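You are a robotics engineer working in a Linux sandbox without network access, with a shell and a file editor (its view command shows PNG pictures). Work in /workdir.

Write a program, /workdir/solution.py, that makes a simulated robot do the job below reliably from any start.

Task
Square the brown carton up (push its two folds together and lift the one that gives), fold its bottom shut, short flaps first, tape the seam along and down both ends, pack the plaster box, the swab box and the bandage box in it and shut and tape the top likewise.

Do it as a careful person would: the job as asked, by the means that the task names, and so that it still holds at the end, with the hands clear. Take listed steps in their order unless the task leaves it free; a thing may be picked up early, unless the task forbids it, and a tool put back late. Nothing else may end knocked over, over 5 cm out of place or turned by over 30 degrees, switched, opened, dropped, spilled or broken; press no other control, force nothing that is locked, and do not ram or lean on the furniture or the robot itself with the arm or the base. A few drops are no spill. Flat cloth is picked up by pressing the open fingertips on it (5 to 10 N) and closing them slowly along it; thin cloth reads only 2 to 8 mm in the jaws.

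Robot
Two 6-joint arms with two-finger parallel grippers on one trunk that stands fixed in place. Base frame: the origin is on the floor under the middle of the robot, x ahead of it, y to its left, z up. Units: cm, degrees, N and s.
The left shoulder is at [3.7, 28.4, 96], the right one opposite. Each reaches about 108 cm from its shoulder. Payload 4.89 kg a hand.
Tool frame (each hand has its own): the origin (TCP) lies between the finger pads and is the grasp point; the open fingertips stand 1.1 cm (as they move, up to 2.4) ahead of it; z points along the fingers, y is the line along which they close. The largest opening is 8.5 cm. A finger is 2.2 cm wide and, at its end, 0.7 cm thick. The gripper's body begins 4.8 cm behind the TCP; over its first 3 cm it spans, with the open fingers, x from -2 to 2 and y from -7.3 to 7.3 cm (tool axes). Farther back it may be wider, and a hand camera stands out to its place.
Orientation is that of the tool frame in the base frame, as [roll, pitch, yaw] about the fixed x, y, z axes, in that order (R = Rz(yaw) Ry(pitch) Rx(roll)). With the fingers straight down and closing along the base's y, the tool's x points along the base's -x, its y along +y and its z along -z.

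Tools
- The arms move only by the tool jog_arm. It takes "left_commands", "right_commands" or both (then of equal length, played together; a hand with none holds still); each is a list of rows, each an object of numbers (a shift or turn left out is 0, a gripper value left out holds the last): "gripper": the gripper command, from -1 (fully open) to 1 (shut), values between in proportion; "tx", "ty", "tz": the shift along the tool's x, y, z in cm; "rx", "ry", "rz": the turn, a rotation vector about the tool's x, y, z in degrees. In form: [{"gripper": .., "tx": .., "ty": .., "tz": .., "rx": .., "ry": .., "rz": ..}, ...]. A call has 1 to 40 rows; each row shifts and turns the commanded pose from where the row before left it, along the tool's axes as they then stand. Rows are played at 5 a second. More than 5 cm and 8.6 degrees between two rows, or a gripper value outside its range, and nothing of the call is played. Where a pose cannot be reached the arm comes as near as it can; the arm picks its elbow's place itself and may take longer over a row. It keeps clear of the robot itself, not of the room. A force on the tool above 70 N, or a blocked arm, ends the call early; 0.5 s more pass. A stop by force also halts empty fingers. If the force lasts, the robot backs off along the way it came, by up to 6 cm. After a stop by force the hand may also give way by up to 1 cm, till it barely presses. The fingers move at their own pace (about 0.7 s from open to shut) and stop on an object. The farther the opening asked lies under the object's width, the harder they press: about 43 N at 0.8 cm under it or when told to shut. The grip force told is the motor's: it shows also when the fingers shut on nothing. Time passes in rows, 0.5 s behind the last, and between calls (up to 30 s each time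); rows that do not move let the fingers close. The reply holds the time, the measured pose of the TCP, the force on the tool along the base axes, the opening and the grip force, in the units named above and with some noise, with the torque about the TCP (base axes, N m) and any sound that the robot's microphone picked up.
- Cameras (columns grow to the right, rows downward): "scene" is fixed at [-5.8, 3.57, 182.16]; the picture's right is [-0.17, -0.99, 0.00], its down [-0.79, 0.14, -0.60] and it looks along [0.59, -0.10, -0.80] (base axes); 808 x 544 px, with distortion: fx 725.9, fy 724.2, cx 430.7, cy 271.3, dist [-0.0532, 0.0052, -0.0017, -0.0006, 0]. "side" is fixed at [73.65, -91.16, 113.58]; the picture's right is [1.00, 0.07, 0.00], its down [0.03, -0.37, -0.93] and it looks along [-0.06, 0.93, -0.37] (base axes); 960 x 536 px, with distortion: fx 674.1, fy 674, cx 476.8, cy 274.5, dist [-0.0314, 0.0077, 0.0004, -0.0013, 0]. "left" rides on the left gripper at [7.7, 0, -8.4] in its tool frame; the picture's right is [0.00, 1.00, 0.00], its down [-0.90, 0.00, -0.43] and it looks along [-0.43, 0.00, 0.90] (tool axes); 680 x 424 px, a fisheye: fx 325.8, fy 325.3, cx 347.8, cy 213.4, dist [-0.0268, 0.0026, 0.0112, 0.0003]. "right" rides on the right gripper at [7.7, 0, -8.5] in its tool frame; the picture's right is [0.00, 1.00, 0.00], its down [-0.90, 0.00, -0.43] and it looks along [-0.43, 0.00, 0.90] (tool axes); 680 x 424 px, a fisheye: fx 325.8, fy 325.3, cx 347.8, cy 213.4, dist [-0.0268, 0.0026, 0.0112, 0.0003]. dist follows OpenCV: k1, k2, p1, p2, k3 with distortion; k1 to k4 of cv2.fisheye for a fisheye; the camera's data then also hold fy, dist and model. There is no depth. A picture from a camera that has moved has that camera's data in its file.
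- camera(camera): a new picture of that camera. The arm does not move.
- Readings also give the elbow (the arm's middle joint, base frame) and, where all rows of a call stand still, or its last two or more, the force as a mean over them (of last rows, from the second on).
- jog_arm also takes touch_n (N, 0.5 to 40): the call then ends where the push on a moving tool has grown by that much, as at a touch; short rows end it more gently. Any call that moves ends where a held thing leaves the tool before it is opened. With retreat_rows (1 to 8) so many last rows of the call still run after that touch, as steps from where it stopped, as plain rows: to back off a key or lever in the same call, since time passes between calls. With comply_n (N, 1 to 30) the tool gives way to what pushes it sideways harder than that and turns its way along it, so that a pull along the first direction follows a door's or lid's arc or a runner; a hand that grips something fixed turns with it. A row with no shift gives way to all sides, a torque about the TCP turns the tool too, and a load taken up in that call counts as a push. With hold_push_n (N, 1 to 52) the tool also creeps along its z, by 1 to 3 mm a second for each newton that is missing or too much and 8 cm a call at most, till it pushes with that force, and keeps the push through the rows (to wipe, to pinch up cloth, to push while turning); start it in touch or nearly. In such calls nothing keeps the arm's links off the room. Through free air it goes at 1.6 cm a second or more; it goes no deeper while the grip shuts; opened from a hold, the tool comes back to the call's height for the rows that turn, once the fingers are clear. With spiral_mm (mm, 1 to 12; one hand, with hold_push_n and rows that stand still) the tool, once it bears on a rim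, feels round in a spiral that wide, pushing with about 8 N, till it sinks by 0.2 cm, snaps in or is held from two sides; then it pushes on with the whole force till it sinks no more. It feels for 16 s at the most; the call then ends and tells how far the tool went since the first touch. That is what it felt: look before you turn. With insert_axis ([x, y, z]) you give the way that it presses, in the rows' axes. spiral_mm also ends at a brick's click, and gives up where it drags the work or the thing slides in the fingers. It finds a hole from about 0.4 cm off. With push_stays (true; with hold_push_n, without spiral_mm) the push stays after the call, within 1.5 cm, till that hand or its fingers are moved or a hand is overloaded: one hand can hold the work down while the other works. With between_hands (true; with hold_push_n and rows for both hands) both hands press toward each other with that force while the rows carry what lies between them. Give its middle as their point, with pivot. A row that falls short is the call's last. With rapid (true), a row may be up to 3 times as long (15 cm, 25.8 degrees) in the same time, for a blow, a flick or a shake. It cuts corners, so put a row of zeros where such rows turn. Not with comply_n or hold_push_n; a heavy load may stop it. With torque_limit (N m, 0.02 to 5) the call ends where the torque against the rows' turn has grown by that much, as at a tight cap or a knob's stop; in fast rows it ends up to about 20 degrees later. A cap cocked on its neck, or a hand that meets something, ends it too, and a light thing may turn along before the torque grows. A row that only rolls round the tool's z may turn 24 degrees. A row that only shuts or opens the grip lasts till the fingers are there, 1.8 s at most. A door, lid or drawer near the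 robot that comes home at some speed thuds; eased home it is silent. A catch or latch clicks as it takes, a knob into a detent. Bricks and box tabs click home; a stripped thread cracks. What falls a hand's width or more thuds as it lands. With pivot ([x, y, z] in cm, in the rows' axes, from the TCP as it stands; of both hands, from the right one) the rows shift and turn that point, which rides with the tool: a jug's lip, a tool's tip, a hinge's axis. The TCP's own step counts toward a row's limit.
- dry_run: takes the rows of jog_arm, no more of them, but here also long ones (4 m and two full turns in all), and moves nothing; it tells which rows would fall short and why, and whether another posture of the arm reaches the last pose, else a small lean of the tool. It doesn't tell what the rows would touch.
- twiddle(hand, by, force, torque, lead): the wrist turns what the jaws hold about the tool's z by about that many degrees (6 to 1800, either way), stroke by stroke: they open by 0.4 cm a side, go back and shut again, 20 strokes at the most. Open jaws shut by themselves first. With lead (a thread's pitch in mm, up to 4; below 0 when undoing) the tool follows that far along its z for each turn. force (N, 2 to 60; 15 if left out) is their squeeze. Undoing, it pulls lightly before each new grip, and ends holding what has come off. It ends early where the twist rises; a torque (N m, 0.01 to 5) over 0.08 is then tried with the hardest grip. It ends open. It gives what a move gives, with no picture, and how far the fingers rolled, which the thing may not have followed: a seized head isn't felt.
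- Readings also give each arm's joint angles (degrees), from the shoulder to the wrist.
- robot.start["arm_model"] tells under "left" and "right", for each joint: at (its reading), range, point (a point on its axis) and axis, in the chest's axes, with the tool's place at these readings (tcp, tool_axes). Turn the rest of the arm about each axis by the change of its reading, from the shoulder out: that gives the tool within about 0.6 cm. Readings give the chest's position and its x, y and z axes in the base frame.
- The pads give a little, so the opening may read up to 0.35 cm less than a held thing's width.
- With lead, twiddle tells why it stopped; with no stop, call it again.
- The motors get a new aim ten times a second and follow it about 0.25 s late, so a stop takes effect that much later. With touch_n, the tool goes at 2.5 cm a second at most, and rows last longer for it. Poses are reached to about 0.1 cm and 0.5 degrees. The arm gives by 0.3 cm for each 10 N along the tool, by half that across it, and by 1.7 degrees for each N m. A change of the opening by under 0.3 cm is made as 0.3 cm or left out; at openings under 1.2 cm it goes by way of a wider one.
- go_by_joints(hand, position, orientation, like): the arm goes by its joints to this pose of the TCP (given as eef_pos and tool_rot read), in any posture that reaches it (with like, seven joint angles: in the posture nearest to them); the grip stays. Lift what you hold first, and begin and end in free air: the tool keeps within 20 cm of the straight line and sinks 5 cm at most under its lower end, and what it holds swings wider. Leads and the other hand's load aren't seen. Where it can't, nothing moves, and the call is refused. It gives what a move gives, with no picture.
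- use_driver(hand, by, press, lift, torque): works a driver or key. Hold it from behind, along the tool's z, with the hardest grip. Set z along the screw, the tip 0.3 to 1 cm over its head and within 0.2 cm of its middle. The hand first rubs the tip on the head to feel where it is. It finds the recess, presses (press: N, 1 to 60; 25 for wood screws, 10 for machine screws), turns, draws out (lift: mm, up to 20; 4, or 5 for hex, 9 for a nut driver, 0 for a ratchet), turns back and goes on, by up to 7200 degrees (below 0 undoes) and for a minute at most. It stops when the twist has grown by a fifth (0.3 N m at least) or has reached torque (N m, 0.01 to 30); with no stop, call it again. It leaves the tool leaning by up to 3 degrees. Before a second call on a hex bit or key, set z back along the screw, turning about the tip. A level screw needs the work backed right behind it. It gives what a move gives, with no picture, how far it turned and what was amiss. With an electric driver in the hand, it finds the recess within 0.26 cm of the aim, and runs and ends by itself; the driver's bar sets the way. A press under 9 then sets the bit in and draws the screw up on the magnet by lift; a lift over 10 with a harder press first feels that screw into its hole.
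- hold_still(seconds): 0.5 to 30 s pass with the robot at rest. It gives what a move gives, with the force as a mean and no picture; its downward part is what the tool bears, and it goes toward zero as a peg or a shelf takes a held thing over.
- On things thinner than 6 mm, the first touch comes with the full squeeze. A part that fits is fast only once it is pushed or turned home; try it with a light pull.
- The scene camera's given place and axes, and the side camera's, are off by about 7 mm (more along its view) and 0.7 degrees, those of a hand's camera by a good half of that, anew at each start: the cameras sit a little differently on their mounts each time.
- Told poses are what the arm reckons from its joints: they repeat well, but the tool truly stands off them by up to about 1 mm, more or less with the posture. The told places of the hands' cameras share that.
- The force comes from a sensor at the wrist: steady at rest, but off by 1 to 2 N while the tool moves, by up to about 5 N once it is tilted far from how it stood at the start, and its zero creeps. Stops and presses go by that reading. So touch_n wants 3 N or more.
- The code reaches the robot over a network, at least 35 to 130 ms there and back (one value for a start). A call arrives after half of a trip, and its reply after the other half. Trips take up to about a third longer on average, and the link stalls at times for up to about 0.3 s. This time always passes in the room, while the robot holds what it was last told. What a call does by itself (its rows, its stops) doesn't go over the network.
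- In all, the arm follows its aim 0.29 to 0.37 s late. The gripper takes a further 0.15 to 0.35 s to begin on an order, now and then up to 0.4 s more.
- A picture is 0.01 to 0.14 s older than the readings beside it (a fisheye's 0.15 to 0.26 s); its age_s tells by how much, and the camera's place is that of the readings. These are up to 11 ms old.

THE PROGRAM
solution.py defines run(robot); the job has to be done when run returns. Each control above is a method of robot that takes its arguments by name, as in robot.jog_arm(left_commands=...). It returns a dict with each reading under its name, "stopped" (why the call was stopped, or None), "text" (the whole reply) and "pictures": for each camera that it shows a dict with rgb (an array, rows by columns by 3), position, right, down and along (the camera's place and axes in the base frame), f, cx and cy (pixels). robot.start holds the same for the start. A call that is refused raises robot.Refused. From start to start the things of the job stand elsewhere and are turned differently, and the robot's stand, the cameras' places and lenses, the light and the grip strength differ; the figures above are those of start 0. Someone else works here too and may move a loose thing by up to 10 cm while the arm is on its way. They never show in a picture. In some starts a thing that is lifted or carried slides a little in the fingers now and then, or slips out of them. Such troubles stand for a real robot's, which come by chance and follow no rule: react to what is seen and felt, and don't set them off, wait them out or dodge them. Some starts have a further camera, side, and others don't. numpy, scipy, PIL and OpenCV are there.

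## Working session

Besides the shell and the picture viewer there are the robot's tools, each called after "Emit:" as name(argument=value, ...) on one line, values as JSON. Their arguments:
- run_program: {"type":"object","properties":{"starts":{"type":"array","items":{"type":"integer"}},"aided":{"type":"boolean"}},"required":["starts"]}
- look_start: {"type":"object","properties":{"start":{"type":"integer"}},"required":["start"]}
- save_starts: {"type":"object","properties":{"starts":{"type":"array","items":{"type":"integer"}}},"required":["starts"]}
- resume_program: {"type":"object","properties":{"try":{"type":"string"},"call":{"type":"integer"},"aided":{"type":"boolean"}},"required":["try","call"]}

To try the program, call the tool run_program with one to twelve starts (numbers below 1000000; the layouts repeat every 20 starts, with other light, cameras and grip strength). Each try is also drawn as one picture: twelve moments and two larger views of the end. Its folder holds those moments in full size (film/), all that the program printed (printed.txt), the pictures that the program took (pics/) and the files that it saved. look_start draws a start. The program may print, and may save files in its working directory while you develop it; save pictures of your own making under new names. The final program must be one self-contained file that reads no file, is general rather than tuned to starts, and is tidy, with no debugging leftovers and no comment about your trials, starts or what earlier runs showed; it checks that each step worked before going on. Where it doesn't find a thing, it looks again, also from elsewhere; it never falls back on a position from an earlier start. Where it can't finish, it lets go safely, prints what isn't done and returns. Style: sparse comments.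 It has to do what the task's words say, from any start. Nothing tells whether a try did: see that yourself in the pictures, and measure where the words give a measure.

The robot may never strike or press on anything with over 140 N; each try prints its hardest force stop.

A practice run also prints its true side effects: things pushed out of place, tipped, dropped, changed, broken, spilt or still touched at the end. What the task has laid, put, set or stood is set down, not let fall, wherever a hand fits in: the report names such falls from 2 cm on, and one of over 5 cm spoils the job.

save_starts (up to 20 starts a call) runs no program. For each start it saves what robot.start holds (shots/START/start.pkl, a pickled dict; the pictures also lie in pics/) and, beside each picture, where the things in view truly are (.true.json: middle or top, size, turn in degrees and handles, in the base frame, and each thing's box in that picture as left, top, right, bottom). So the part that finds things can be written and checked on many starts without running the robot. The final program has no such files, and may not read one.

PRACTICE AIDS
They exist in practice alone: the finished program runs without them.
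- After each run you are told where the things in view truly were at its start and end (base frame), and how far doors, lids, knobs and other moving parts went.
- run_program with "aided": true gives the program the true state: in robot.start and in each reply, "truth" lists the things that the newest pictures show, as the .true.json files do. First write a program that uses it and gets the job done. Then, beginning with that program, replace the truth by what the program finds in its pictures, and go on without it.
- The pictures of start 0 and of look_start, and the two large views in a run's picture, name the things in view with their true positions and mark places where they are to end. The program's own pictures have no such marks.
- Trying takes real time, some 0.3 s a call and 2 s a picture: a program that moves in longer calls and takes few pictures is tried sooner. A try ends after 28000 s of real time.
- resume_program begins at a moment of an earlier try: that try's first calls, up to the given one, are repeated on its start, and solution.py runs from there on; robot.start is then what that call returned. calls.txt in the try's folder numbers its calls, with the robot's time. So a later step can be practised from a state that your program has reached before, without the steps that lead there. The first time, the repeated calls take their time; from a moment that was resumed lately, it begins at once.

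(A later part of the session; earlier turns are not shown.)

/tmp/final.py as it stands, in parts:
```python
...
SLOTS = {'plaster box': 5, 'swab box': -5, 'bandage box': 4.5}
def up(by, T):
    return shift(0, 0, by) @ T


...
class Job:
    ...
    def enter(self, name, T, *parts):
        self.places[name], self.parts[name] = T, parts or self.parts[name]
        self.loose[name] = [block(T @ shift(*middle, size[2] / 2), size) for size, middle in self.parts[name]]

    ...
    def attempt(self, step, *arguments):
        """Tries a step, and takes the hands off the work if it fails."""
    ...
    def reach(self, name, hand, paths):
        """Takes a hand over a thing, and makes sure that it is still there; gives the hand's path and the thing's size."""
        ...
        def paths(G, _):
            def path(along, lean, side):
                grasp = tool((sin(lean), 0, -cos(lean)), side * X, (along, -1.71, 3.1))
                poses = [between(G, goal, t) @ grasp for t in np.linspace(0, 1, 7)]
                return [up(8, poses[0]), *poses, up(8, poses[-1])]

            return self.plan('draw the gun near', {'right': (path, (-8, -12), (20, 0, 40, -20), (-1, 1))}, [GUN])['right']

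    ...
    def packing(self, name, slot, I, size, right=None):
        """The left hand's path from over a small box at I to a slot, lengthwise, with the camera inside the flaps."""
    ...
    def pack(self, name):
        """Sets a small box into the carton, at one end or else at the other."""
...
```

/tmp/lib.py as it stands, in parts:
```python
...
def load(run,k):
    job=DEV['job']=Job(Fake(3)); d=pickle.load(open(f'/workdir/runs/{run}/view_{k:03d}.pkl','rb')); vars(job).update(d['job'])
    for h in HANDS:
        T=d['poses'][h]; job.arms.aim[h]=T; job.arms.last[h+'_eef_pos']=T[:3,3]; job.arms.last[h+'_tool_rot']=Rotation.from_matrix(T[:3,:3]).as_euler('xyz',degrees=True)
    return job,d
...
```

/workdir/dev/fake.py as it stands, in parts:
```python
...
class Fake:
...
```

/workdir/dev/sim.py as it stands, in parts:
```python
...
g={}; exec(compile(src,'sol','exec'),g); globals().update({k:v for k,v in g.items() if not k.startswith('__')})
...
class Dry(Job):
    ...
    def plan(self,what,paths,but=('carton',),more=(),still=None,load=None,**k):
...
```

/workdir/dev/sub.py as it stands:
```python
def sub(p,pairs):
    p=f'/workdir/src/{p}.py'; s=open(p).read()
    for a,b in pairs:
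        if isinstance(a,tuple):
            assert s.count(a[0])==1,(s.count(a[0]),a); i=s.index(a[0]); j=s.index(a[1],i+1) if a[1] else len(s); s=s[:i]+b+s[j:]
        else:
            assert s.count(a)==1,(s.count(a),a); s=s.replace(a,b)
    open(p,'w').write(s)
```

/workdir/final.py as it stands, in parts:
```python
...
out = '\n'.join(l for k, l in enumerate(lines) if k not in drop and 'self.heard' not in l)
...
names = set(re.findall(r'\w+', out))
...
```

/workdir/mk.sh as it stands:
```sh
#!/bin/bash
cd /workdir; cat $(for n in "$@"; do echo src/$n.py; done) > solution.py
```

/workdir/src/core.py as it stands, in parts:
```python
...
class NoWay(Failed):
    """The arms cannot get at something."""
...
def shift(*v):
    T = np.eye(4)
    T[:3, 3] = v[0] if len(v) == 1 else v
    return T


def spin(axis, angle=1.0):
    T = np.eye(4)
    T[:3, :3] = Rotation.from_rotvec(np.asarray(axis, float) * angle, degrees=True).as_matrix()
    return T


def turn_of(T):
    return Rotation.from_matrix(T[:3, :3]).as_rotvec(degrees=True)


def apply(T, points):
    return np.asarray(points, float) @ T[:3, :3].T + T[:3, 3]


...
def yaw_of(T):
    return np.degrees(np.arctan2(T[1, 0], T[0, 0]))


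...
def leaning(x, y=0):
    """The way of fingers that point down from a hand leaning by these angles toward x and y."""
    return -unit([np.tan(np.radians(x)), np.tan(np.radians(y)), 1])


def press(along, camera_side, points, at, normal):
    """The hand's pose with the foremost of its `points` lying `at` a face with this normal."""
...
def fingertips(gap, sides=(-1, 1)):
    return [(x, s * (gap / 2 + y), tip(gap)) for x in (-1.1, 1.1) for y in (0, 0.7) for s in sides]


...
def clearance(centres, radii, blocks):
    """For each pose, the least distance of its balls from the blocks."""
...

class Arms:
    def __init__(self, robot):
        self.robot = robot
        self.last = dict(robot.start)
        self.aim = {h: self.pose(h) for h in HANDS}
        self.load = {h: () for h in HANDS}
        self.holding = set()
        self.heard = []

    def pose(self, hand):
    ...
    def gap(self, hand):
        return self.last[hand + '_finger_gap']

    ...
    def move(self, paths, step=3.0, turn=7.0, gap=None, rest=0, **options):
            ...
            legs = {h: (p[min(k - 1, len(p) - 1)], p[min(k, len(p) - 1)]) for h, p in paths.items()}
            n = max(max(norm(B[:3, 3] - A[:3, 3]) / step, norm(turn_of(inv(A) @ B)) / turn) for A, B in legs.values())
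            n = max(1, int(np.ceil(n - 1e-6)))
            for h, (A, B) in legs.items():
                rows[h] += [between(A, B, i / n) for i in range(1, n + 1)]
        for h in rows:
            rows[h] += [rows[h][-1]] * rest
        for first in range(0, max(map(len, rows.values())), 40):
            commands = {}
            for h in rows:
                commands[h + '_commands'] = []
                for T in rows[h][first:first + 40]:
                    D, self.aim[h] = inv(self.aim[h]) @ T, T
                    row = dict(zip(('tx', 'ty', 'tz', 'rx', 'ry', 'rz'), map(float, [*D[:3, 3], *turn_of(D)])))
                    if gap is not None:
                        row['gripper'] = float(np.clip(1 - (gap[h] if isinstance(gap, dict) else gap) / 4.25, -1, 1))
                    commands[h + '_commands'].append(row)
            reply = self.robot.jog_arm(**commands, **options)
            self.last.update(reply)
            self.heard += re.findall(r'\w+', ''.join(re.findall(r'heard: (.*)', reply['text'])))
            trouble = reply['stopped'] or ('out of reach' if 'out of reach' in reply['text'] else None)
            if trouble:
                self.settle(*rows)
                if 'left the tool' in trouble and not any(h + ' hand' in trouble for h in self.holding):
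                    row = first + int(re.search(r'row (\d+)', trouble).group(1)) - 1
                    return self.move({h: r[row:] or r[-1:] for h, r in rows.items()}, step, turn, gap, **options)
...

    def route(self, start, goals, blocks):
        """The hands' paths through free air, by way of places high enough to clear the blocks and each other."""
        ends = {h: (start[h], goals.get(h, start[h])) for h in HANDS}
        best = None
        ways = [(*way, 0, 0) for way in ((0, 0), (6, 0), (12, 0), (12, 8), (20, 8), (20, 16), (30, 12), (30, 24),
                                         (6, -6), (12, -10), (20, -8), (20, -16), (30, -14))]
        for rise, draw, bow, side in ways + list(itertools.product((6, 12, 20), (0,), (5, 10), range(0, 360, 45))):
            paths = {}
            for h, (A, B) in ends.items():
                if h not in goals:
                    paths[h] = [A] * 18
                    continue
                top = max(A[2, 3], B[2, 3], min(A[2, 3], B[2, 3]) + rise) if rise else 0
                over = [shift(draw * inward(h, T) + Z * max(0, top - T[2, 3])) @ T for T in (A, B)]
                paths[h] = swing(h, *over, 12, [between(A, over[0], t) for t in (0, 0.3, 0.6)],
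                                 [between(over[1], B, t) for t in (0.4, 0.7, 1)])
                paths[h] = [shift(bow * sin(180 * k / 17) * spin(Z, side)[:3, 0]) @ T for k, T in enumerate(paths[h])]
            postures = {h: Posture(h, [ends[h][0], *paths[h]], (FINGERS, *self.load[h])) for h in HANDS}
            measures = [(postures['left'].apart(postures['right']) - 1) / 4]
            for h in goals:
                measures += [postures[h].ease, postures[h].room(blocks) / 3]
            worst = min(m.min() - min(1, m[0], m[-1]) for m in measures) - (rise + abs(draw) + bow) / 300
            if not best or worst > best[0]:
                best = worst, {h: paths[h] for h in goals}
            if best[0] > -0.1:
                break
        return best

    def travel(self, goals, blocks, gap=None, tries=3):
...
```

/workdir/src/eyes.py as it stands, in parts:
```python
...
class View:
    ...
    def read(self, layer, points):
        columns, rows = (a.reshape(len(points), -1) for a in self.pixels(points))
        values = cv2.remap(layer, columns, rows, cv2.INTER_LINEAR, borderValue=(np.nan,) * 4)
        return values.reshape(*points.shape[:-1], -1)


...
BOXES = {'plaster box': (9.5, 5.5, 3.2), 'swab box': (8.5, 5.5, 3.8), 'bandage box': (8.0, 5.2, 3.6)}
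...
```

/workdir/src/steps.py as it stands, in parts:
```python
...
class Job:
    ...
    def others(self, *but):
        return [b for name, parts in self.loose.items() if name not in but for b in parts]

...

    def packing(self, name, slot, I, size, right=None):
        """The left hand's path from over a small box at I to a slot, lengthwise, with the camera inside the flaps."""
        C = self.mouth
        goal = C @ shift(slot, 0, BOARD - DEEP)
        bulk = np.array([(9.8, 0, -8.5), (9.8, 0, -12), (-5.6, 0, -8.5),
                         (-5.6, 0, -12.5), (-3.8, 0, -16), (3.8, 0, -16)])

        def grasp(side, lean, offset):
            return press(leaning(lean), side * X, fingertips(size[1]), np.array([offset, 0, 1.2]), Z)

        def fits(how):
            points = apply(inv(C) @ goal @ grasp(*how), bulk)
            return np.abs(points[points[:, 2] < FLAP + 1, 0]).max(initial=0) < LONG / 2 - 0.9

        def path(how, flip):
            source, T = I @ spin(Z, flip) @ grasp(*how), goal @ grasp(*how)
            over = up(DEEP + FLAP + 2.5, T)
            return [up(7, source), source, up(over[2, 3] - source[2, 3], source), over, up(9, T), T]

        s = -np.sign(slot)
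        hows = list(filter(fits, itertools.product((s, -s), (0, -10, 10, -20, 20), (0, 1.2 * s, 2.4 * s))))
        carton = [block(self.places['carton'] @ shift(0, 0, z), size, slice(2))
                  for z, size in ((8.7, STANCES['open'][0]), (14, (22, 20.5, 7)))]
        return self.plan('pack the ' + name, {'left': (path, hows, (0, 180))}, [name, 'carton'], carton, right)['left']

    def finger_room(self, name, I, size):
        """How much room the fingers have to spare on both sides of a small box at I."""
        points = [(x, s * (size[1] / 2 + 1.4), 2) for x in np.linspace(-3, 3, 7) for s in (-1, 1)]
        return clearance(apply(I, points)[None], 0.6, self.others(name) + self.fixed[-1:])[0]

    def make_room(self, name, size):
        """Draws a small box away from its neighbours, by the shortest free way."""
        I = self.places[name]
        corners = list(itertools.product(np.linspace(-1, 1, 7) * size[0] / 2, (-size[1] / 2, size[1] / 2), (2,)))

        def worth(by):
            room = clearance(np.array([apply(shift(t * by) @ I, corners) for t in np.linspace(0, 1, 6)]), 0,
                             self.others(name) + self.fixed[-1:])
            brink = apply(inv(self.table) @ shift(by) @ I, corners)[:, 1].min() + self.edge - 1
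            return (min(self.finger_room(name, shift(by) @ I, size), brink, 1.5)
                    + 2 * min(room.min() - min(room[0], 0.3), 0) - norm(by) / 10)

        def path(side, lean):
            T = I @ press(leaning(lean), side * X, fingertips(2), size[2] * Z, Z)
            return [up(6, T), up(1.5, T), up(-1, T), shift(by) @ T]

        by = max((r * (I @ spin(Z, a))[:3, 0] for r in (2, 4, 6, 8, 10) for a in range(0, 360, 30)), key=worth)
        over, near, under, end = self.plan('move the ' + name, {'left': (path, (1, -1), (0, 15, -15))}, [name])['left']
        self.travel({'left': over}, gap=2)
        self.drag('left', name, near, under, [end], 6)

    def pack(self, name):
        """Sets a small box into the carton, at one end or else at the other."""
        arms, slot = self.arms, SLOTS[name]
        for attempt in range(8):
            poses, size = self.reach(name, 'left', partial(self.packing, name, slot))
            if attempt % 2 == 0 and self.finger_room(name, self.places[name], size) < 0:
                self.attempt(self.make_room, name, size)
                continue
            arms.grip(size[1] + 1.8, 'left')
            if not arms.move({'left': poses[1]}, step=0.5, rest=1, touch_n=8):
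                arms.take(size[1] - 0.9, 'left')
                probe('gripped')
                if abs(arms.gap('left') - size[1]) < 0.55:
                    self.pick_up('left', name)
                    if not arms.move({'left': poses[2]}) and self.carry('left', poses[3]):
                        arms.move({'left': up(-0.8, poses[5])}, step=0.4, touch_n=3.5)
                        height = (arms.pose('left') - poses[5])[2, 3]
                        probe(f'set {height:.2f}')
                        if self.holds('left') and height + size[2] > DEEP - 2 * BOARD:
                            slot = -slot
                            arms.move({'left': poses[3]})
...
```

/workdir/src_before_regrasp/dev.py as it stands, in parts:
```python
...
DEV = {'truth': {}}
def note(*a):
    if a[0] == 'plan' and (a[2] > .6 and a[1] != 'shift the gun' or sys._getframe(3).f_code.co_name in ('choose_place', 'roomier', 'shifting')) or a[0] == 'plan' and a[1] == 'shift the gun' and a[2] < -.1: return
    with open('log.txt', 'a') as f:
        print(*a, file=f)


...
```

```bash
cd /workdir; python3 - <<'EOF'
exec(open('dev/sub.py').read())
sub('core',[
('''class Arms:
''','''def rows_through(poses, **more):
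    """The rows that take a hand from the first of these poses through the others."""
    steps = [inv(A) @ B for A, B in zip(poses, poses[1:])]
    return [dict(zip(('tx', 'ty', 'tz', 'rx', 'ry', 'rz'), map(float, [*D[:3, 3], *turn_of(D)])), **more) for D in steps]


class Arms:
'''),
(("            commands = {}\n            for h in rows:","            reply = self.robot.jog_arm"),
'''            commands = {}
            for h in rows:
                poses, opening = [self.aim[h], *rows[h][first:first + 40]], gap[h] if isinstance(gap, dict) else gap
                grip = {} if gap is None else {'gripper': float(np.clip(1 - opening / 4.25, -1, 1))}
                commands[h + '_commands'], self.aim[h] = rows_through(poses, **grip), poses[-1]
'''),
('''    def route(self, start, goals, blocks):
''','''    def reaches(self, paths):
        """Asks the robot whether it can follow these paths."""
        reply = self.robot.dry_run(**{h + '_commands': rows_through([self.aim[h], *p]) for h, p in paths.items()})
        return 'fall short' not in reply['text']

    def route(self, start, goals, blocks):
'''),
('''            if not best or worst > best[0]:
                best = worst, {h: paths[h] for h in goals}
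''','''            paths = {h: paths[h] for h in goals}
            if (not best or worst > best[0]) and start is self.aim and not self.reaches(paths):
                note('DRY', round(worst, 2), (rise, draw, bow, side))
                worst -= 0.8
            if not best or worst > best[0]:
                best = worst, paths
'''),
])
sub('steps',[
(("    def make_room(self, name, size):","    def pack(self, name):"),
'''    def make_room(self, name, slot):
        """Draws a small box, by the shortest free way, to where the hand can take it."""
        I, size = self.places[name], self.parts[name][0][0]
        corners = list(itertools.product(np.linspace(-1, 1, 7) * size[0] / 2, (-size[1] / 2, size[1] / 2), (2,)))

        def worth(by):
            room = clearance(np.array([apply(shift(t * by) @ I, corners) for t in np.linspace(0, 1, 6)]), 0,
                             self.others(name) + self.fixed[-1:])
            brink = apply(inv(self.table) @ shift(by) @ I, corners)[:, 1].min() + self.edge - 1
            return (min(self.finger_room(name, shift(by) @ I, size), brink, 1.5)
                    + 2 * min(room.min() - min(room[0], 0.3), 0) - norm(by) / 10)

        def path(by, yaw, lean):
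            T = I @ spin(Z, yaw) @ press(leaning(lean), X, fingertips(2), size[2] * Z, Z)
            return [up(6, T), up(1.5, T), up(-1, T), shift(by) @ T]

        ways = [r * (I @ spin(Z, a))[:3, 0] for r in (2, 4, 6, 8, 11, 14) for a in range(0, 360, 30)]
        for by in sorted(ways, key=worth, reverse=True)[:48]:
            with suppress(NoWay):
                self.packing(name, slot, shift(by) @ I, size, least=0.15)
                choices = partial(path, by), (0, 180, 90, -90, 45, -45, 135, -135), (0, 15, -15, 30, -30, 45, -45)
                over, near, under, end = self.plan('move the ' + name, {'left': choices}, [name])['left']
                break
        else:
            raise NoWay('no room to take the ' + name)
        self.travel({'left': over}, gap=2)
        self.drag('left', name, near, under, [end], 6)

'''),
('''            poses, size = self.reach(name, 'left', partial(self.packing, name, slot))
            if attempt % 2 == 0 and self.finger_room(name, self.places[name], size) < 0:
                self.attempt(self.make_room, name, size)
                continue
''','''            try:
                poses, size = self.reach(name, 'left', partial(self.packing, name, slot))
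                cramped = attempt % 2 == 0 and self.finger_room(name, self.places[name], size) < 0
            except NoWay:
                cramped = True
            if cramped:
                self.attempt(self.make_room, name, slot)
                continue
'''),
("    def packing(self, name, slot, I, size, right=None):","    def packing(self, name, slot, I, size, right=None, least=-0.2):"),
("        return self.plan('pack the ' + name, {'left': (path, hows, (0, 180))}, [name, 'carton'], carton, right)['left']",
 "        choices = path, hows, (0, 180)\n        return self.plan('pack the ' + name, {'left': choices}, [name, 'carton'], carton, right, least=least)['left']"),
])
s=open('dev/fake.py').read()
if 'dry_run' not in s: open('dev/fake.py','w').write(s+"    def dry_run(s,**k): return {'text':''}\n")
EOF
sed -n '/    def move(self/,/    def go(self/p' src/core.py | sed -n 12,24p; cat final.py; grep -n "^BOXES" -A3 src/eyes.py
cat > dev/boxes.py <<'EOF'
"""kinematic test of packing displaced boxes: python3 dev/boxes.py N layouts"""
import sys,os,time; sys.path.insert(0,'/workdir/dev')
argv=sys.argv[1:]; sys.argv=sys.argv[:1]
from sim import *
g['note']=lambda *a:None
def state(i):
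    f=f'/tmp/bstate{i}.pkl'; r=Fake(i); job=DEV['job']=Dry(r); job.i=i
    if os.path.exists(f):
        d,aim=pickle.load(open(f,'rb')); vars(job).update(d)
    else:
        def stop(n): raise KeyboardInterrupt
        job.pack=stop
        try: [p() for _,ps in job.steps() for p in ps]
        except KeyboardInterrupt: del job.pack
        aim=dict(job.arms.aim); pickle.dump(({k:v for k,v in vars(job).items() if k!='arms'},aim),open(f,'wb'))
    job.arms.aim=dict(aim); job.arms.pose=lambda h:job.arms.aim[h]; job.travel=lambda *a,**k:None
    def drag(hand,name,near,under,way,push): job.enter(name,shift((way[-1]-near)[:3,3]*(1,1,0))@job.places[name])
    job.drag=drag
    return job
n=int(argv[0]); total=bad=moved=0
for i in map(int,argv[1:]):
    rng=np.random.default_rng(i); job=state(i); homes=dict(job.places); names=list(BOXES)
    for k in range(n):
        for m in names: job.enter(m,homes[m])
        name=names[k%3]; size=job.parts[name][0][0]
        for m in names[:k%3]: del job.loose[m]
        corners=list(itertools.product(np.linspace(-1,1,7)*size[0]/2,np.linspace(-1,1,5)*size[1]/2,(2,)))
        while True:
            I=shift(*(spin(Z,rng.uniform(0,360))[:3,0]*rng.uniform(5,10)))@homes[name]@spin(Z,rng.uniform(-20,20))
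            if clearance(apply(I,corners)[None],0,job.others(name)+job.fixed[-1:])[0]>.5 and apply(inv(job.table)@I,corners)[:,1].min()>-job.edge: break
        job.enter(name,I); out=[]; ok=False
        for a in range(6):
            D=inv(job.table)@job.places[name]; out.append('(%.0f %.0f %.0f)'%(*D[:2,3],yaw_of(D)))
            try:
                job.packing(name,SLOTS[name],job.places[name],size); cramped=a%2==0 and job.finger_room(name,job.places[name],size)<0
            except NoWay: cramped=True
            if not cramped: ok=job.finger_room(name,job.places[name],size)>-.3; break
            try: job.make_room(name,SLOTS[name])
            except NoWay: out.append('stuck')
        total+=1; bad+=not ok; moved+=len(out)>1
        if not ok or len(out)>2: print(i,name,ok,*out[:5],flush=True)
print('bad',bad,'moved',moved,'of',total)
EOF
(timeout 570 python3 dev/boxes.py 24 9 3 0 1 2 4 5 7 8 10 > /tmp/r1.txt 2>&1 &  timeout 570 python3 dev/boxes.py 24 15 6 12 11 13 14 16 17 18 19 > /tmp/r2.txt 2>&1; wait); cat /tmp/r1.txt /tmp/r2.txt | cut -c1-150
```

```text
            rows[h] += [rows[h][-1]] * rest
        for first in range(0, max(map(len, rows.values())), 40):
            commands = {}
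            for h in rows:
                poses, opening = [self.aim[h], *rows[h][first:first + 40]], gap[h] if isinstance(gap, dict) else gap
                grip = {} if gap is None else {'gripper': float(np.clip(1 - opening / 4.25, -1, 1))}
                commands[h + '_commands'], self.aim[h] = rows_through(poses, **grip), poses[-1]
            reply = self.robot.jog_arm(**commands, **options)
            self.last.update(reply)
            self.heard += re.findall(r'\w+', ''.join(re.findall(r'heard: (.*)', reply['text'])))
            trouble = reply['stopped'] or ('out of reach' if 'out of reach' in reply['text'] else None)
            if trouble:
                self.settle(*rows)
"""builds the final solution.py: src without the development calls"""
import ast, re, sys
src = ''.join(open(f'/workdir/src/{n}.py').read() for n in ('core', 'eyes', 'steps'))
lines = src.split('\n'); drop = set()
def devcall(e):
    if isinstance(e, ast.IfExp): e = e.body
    return isinstance(e, ast.Call) and isinstance(e.func, ast.Name) and e.func.id in ('note', 'probe', 'report', 'record')
for n in ast.walk(ast.parse(src)):
    if isinstance(n, ast.Expr) and devcall(n.value):
        drop |= set(range(n.lineno - 1, n.end_lineno))
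out = '\n'.join(l for k, l in enumerate(lines) if k not in drop and 'self.heard' not in l)
tree = ast.parse(out)
for f in ast.walk(tree):
    if isinstance(f, ast.FunctionDef):
        used = {n.id for n in ast.walk(f) if isinstance(n, ast.Name) and isinstance(n.ctx, ast.Load)}
        made = {n.id for n in ast.walk(f) if isinstance(n, ast.Name) and isinstance(n.ctx, ast.Store)}
        made |= {h.name for h in ast.walk(f) if isinstance(h, ast.ExceptHandler) and h.name} | {a.arg for a in f.args.args}
        if made - used - {'_', 'self'}: print('unused in', f.name, made - used - {'_', 'self'})
names = set(re.findall(r'\w+', out))
for f in ast.walk(tree):
    if isinstance(f, (ast.FunctionDef, ast.ClassDef)) and len(re.findall(r'\b' + f.name + r'\b', out)) == 1 and f.name not in ('run',): print('never called', f.name)
open(sys.argv[1] if len(sys.argv) > 1 else '/workdir/solution.py', 'w').write(out)
print(len(out.split('\n')), 'lines; longest', max(map(len, out.split('\n'))))
187:BOXES = {'plaster box': (9.5, 5.5, 3.2), 'swab box': (8.5, 5.5, 3.8), 'bandage box': (8.0, 5.2, 3.6)}
188-
189-
190-def coloured(view, name):
bad 0 moved 18 of 240
bad 0 moved 27 of 240
```

```bash
cd /workdir; python3 - <<'EOF'
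exec(open('dev/sub.py').read())
sub('steps',[("        for by in sorted(ways, key=worth, reverse=True)[:48]:","        for by in sorted((by for by in ways if worth(by) > -1.5), key=worth, reverse=True):")])
EOF
python3 dev/wrap.py; (timeout 570 python3 dev/boxes.py 24 9 3 0 1 2 4 5 7 8 10 > /tmp/r1.txt 2>&1; python3 dev/sim.py 3 4 >> /tmp/r1.txt 2>&1 &  timeout 570 python3 dev/boxes.py 24 15 6 12 11 13 14 16 17 18 19 > /tmp/r2.txt 2>&1; wait); cat /tmp/r1.txt /tmp/r2.txt | cut -c1-150; ./mk.sh core eyes steps dev t1
```

```text
', 'rx', 'ry', 'rz'), map(float, [*D[:3, 3], *turn_of(D)])),  ⏎  **more) for D in steps]
bad 0 moved 18 of 240
3 rows 2170 ease 1.28 0.25 room 0.9 0.9 apart 3.6 | ROOM [ 6.4 -2.1] 0.46 | ROOM None 0.66 | PLACE 0.16 [ -8.  -14.4] 48 | route -0.84 | take the gun 
4 rows 1963 ease 0.63 1.04 room 1.7 2.1 apart 2.5 | ROOM None 0.47 | square the carton 0.27  | square the carton 0.27  | PLACE 0.43 [ -8.  -18.3] 10 |
bad 0 moved 27 of 240
```

```bash
cd /workdir; python3 - <<'EOF'
exec(open('dev/sub.py').read())
sub('core',[(("    steps = [inv(A) @ B for A, B in zip(poses, poses[1:])]","class Arms:"),
'''    steps = [inv(A) @ B for A, B in zip(poses, poses[1:])]
    keys = 'tx', 'ty', 'tz', 'rx', 'ry', 'rz'
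    return [dict(zip(keys, map(float, [*D[:3, 3], *turn_of(D)])), **more) for D in steps]


''')])
EOF
./mk.sh core eyes steps dev t1; python3 dev/sim.py 0 | cut -c1-100
```

```text
0 rows 1962 ease 0.45 1.02 room 3.6 2.1 apart 4.5 | ROOM None 0.83 | PLACE 0.38 [-11.  -20.1] 0
```

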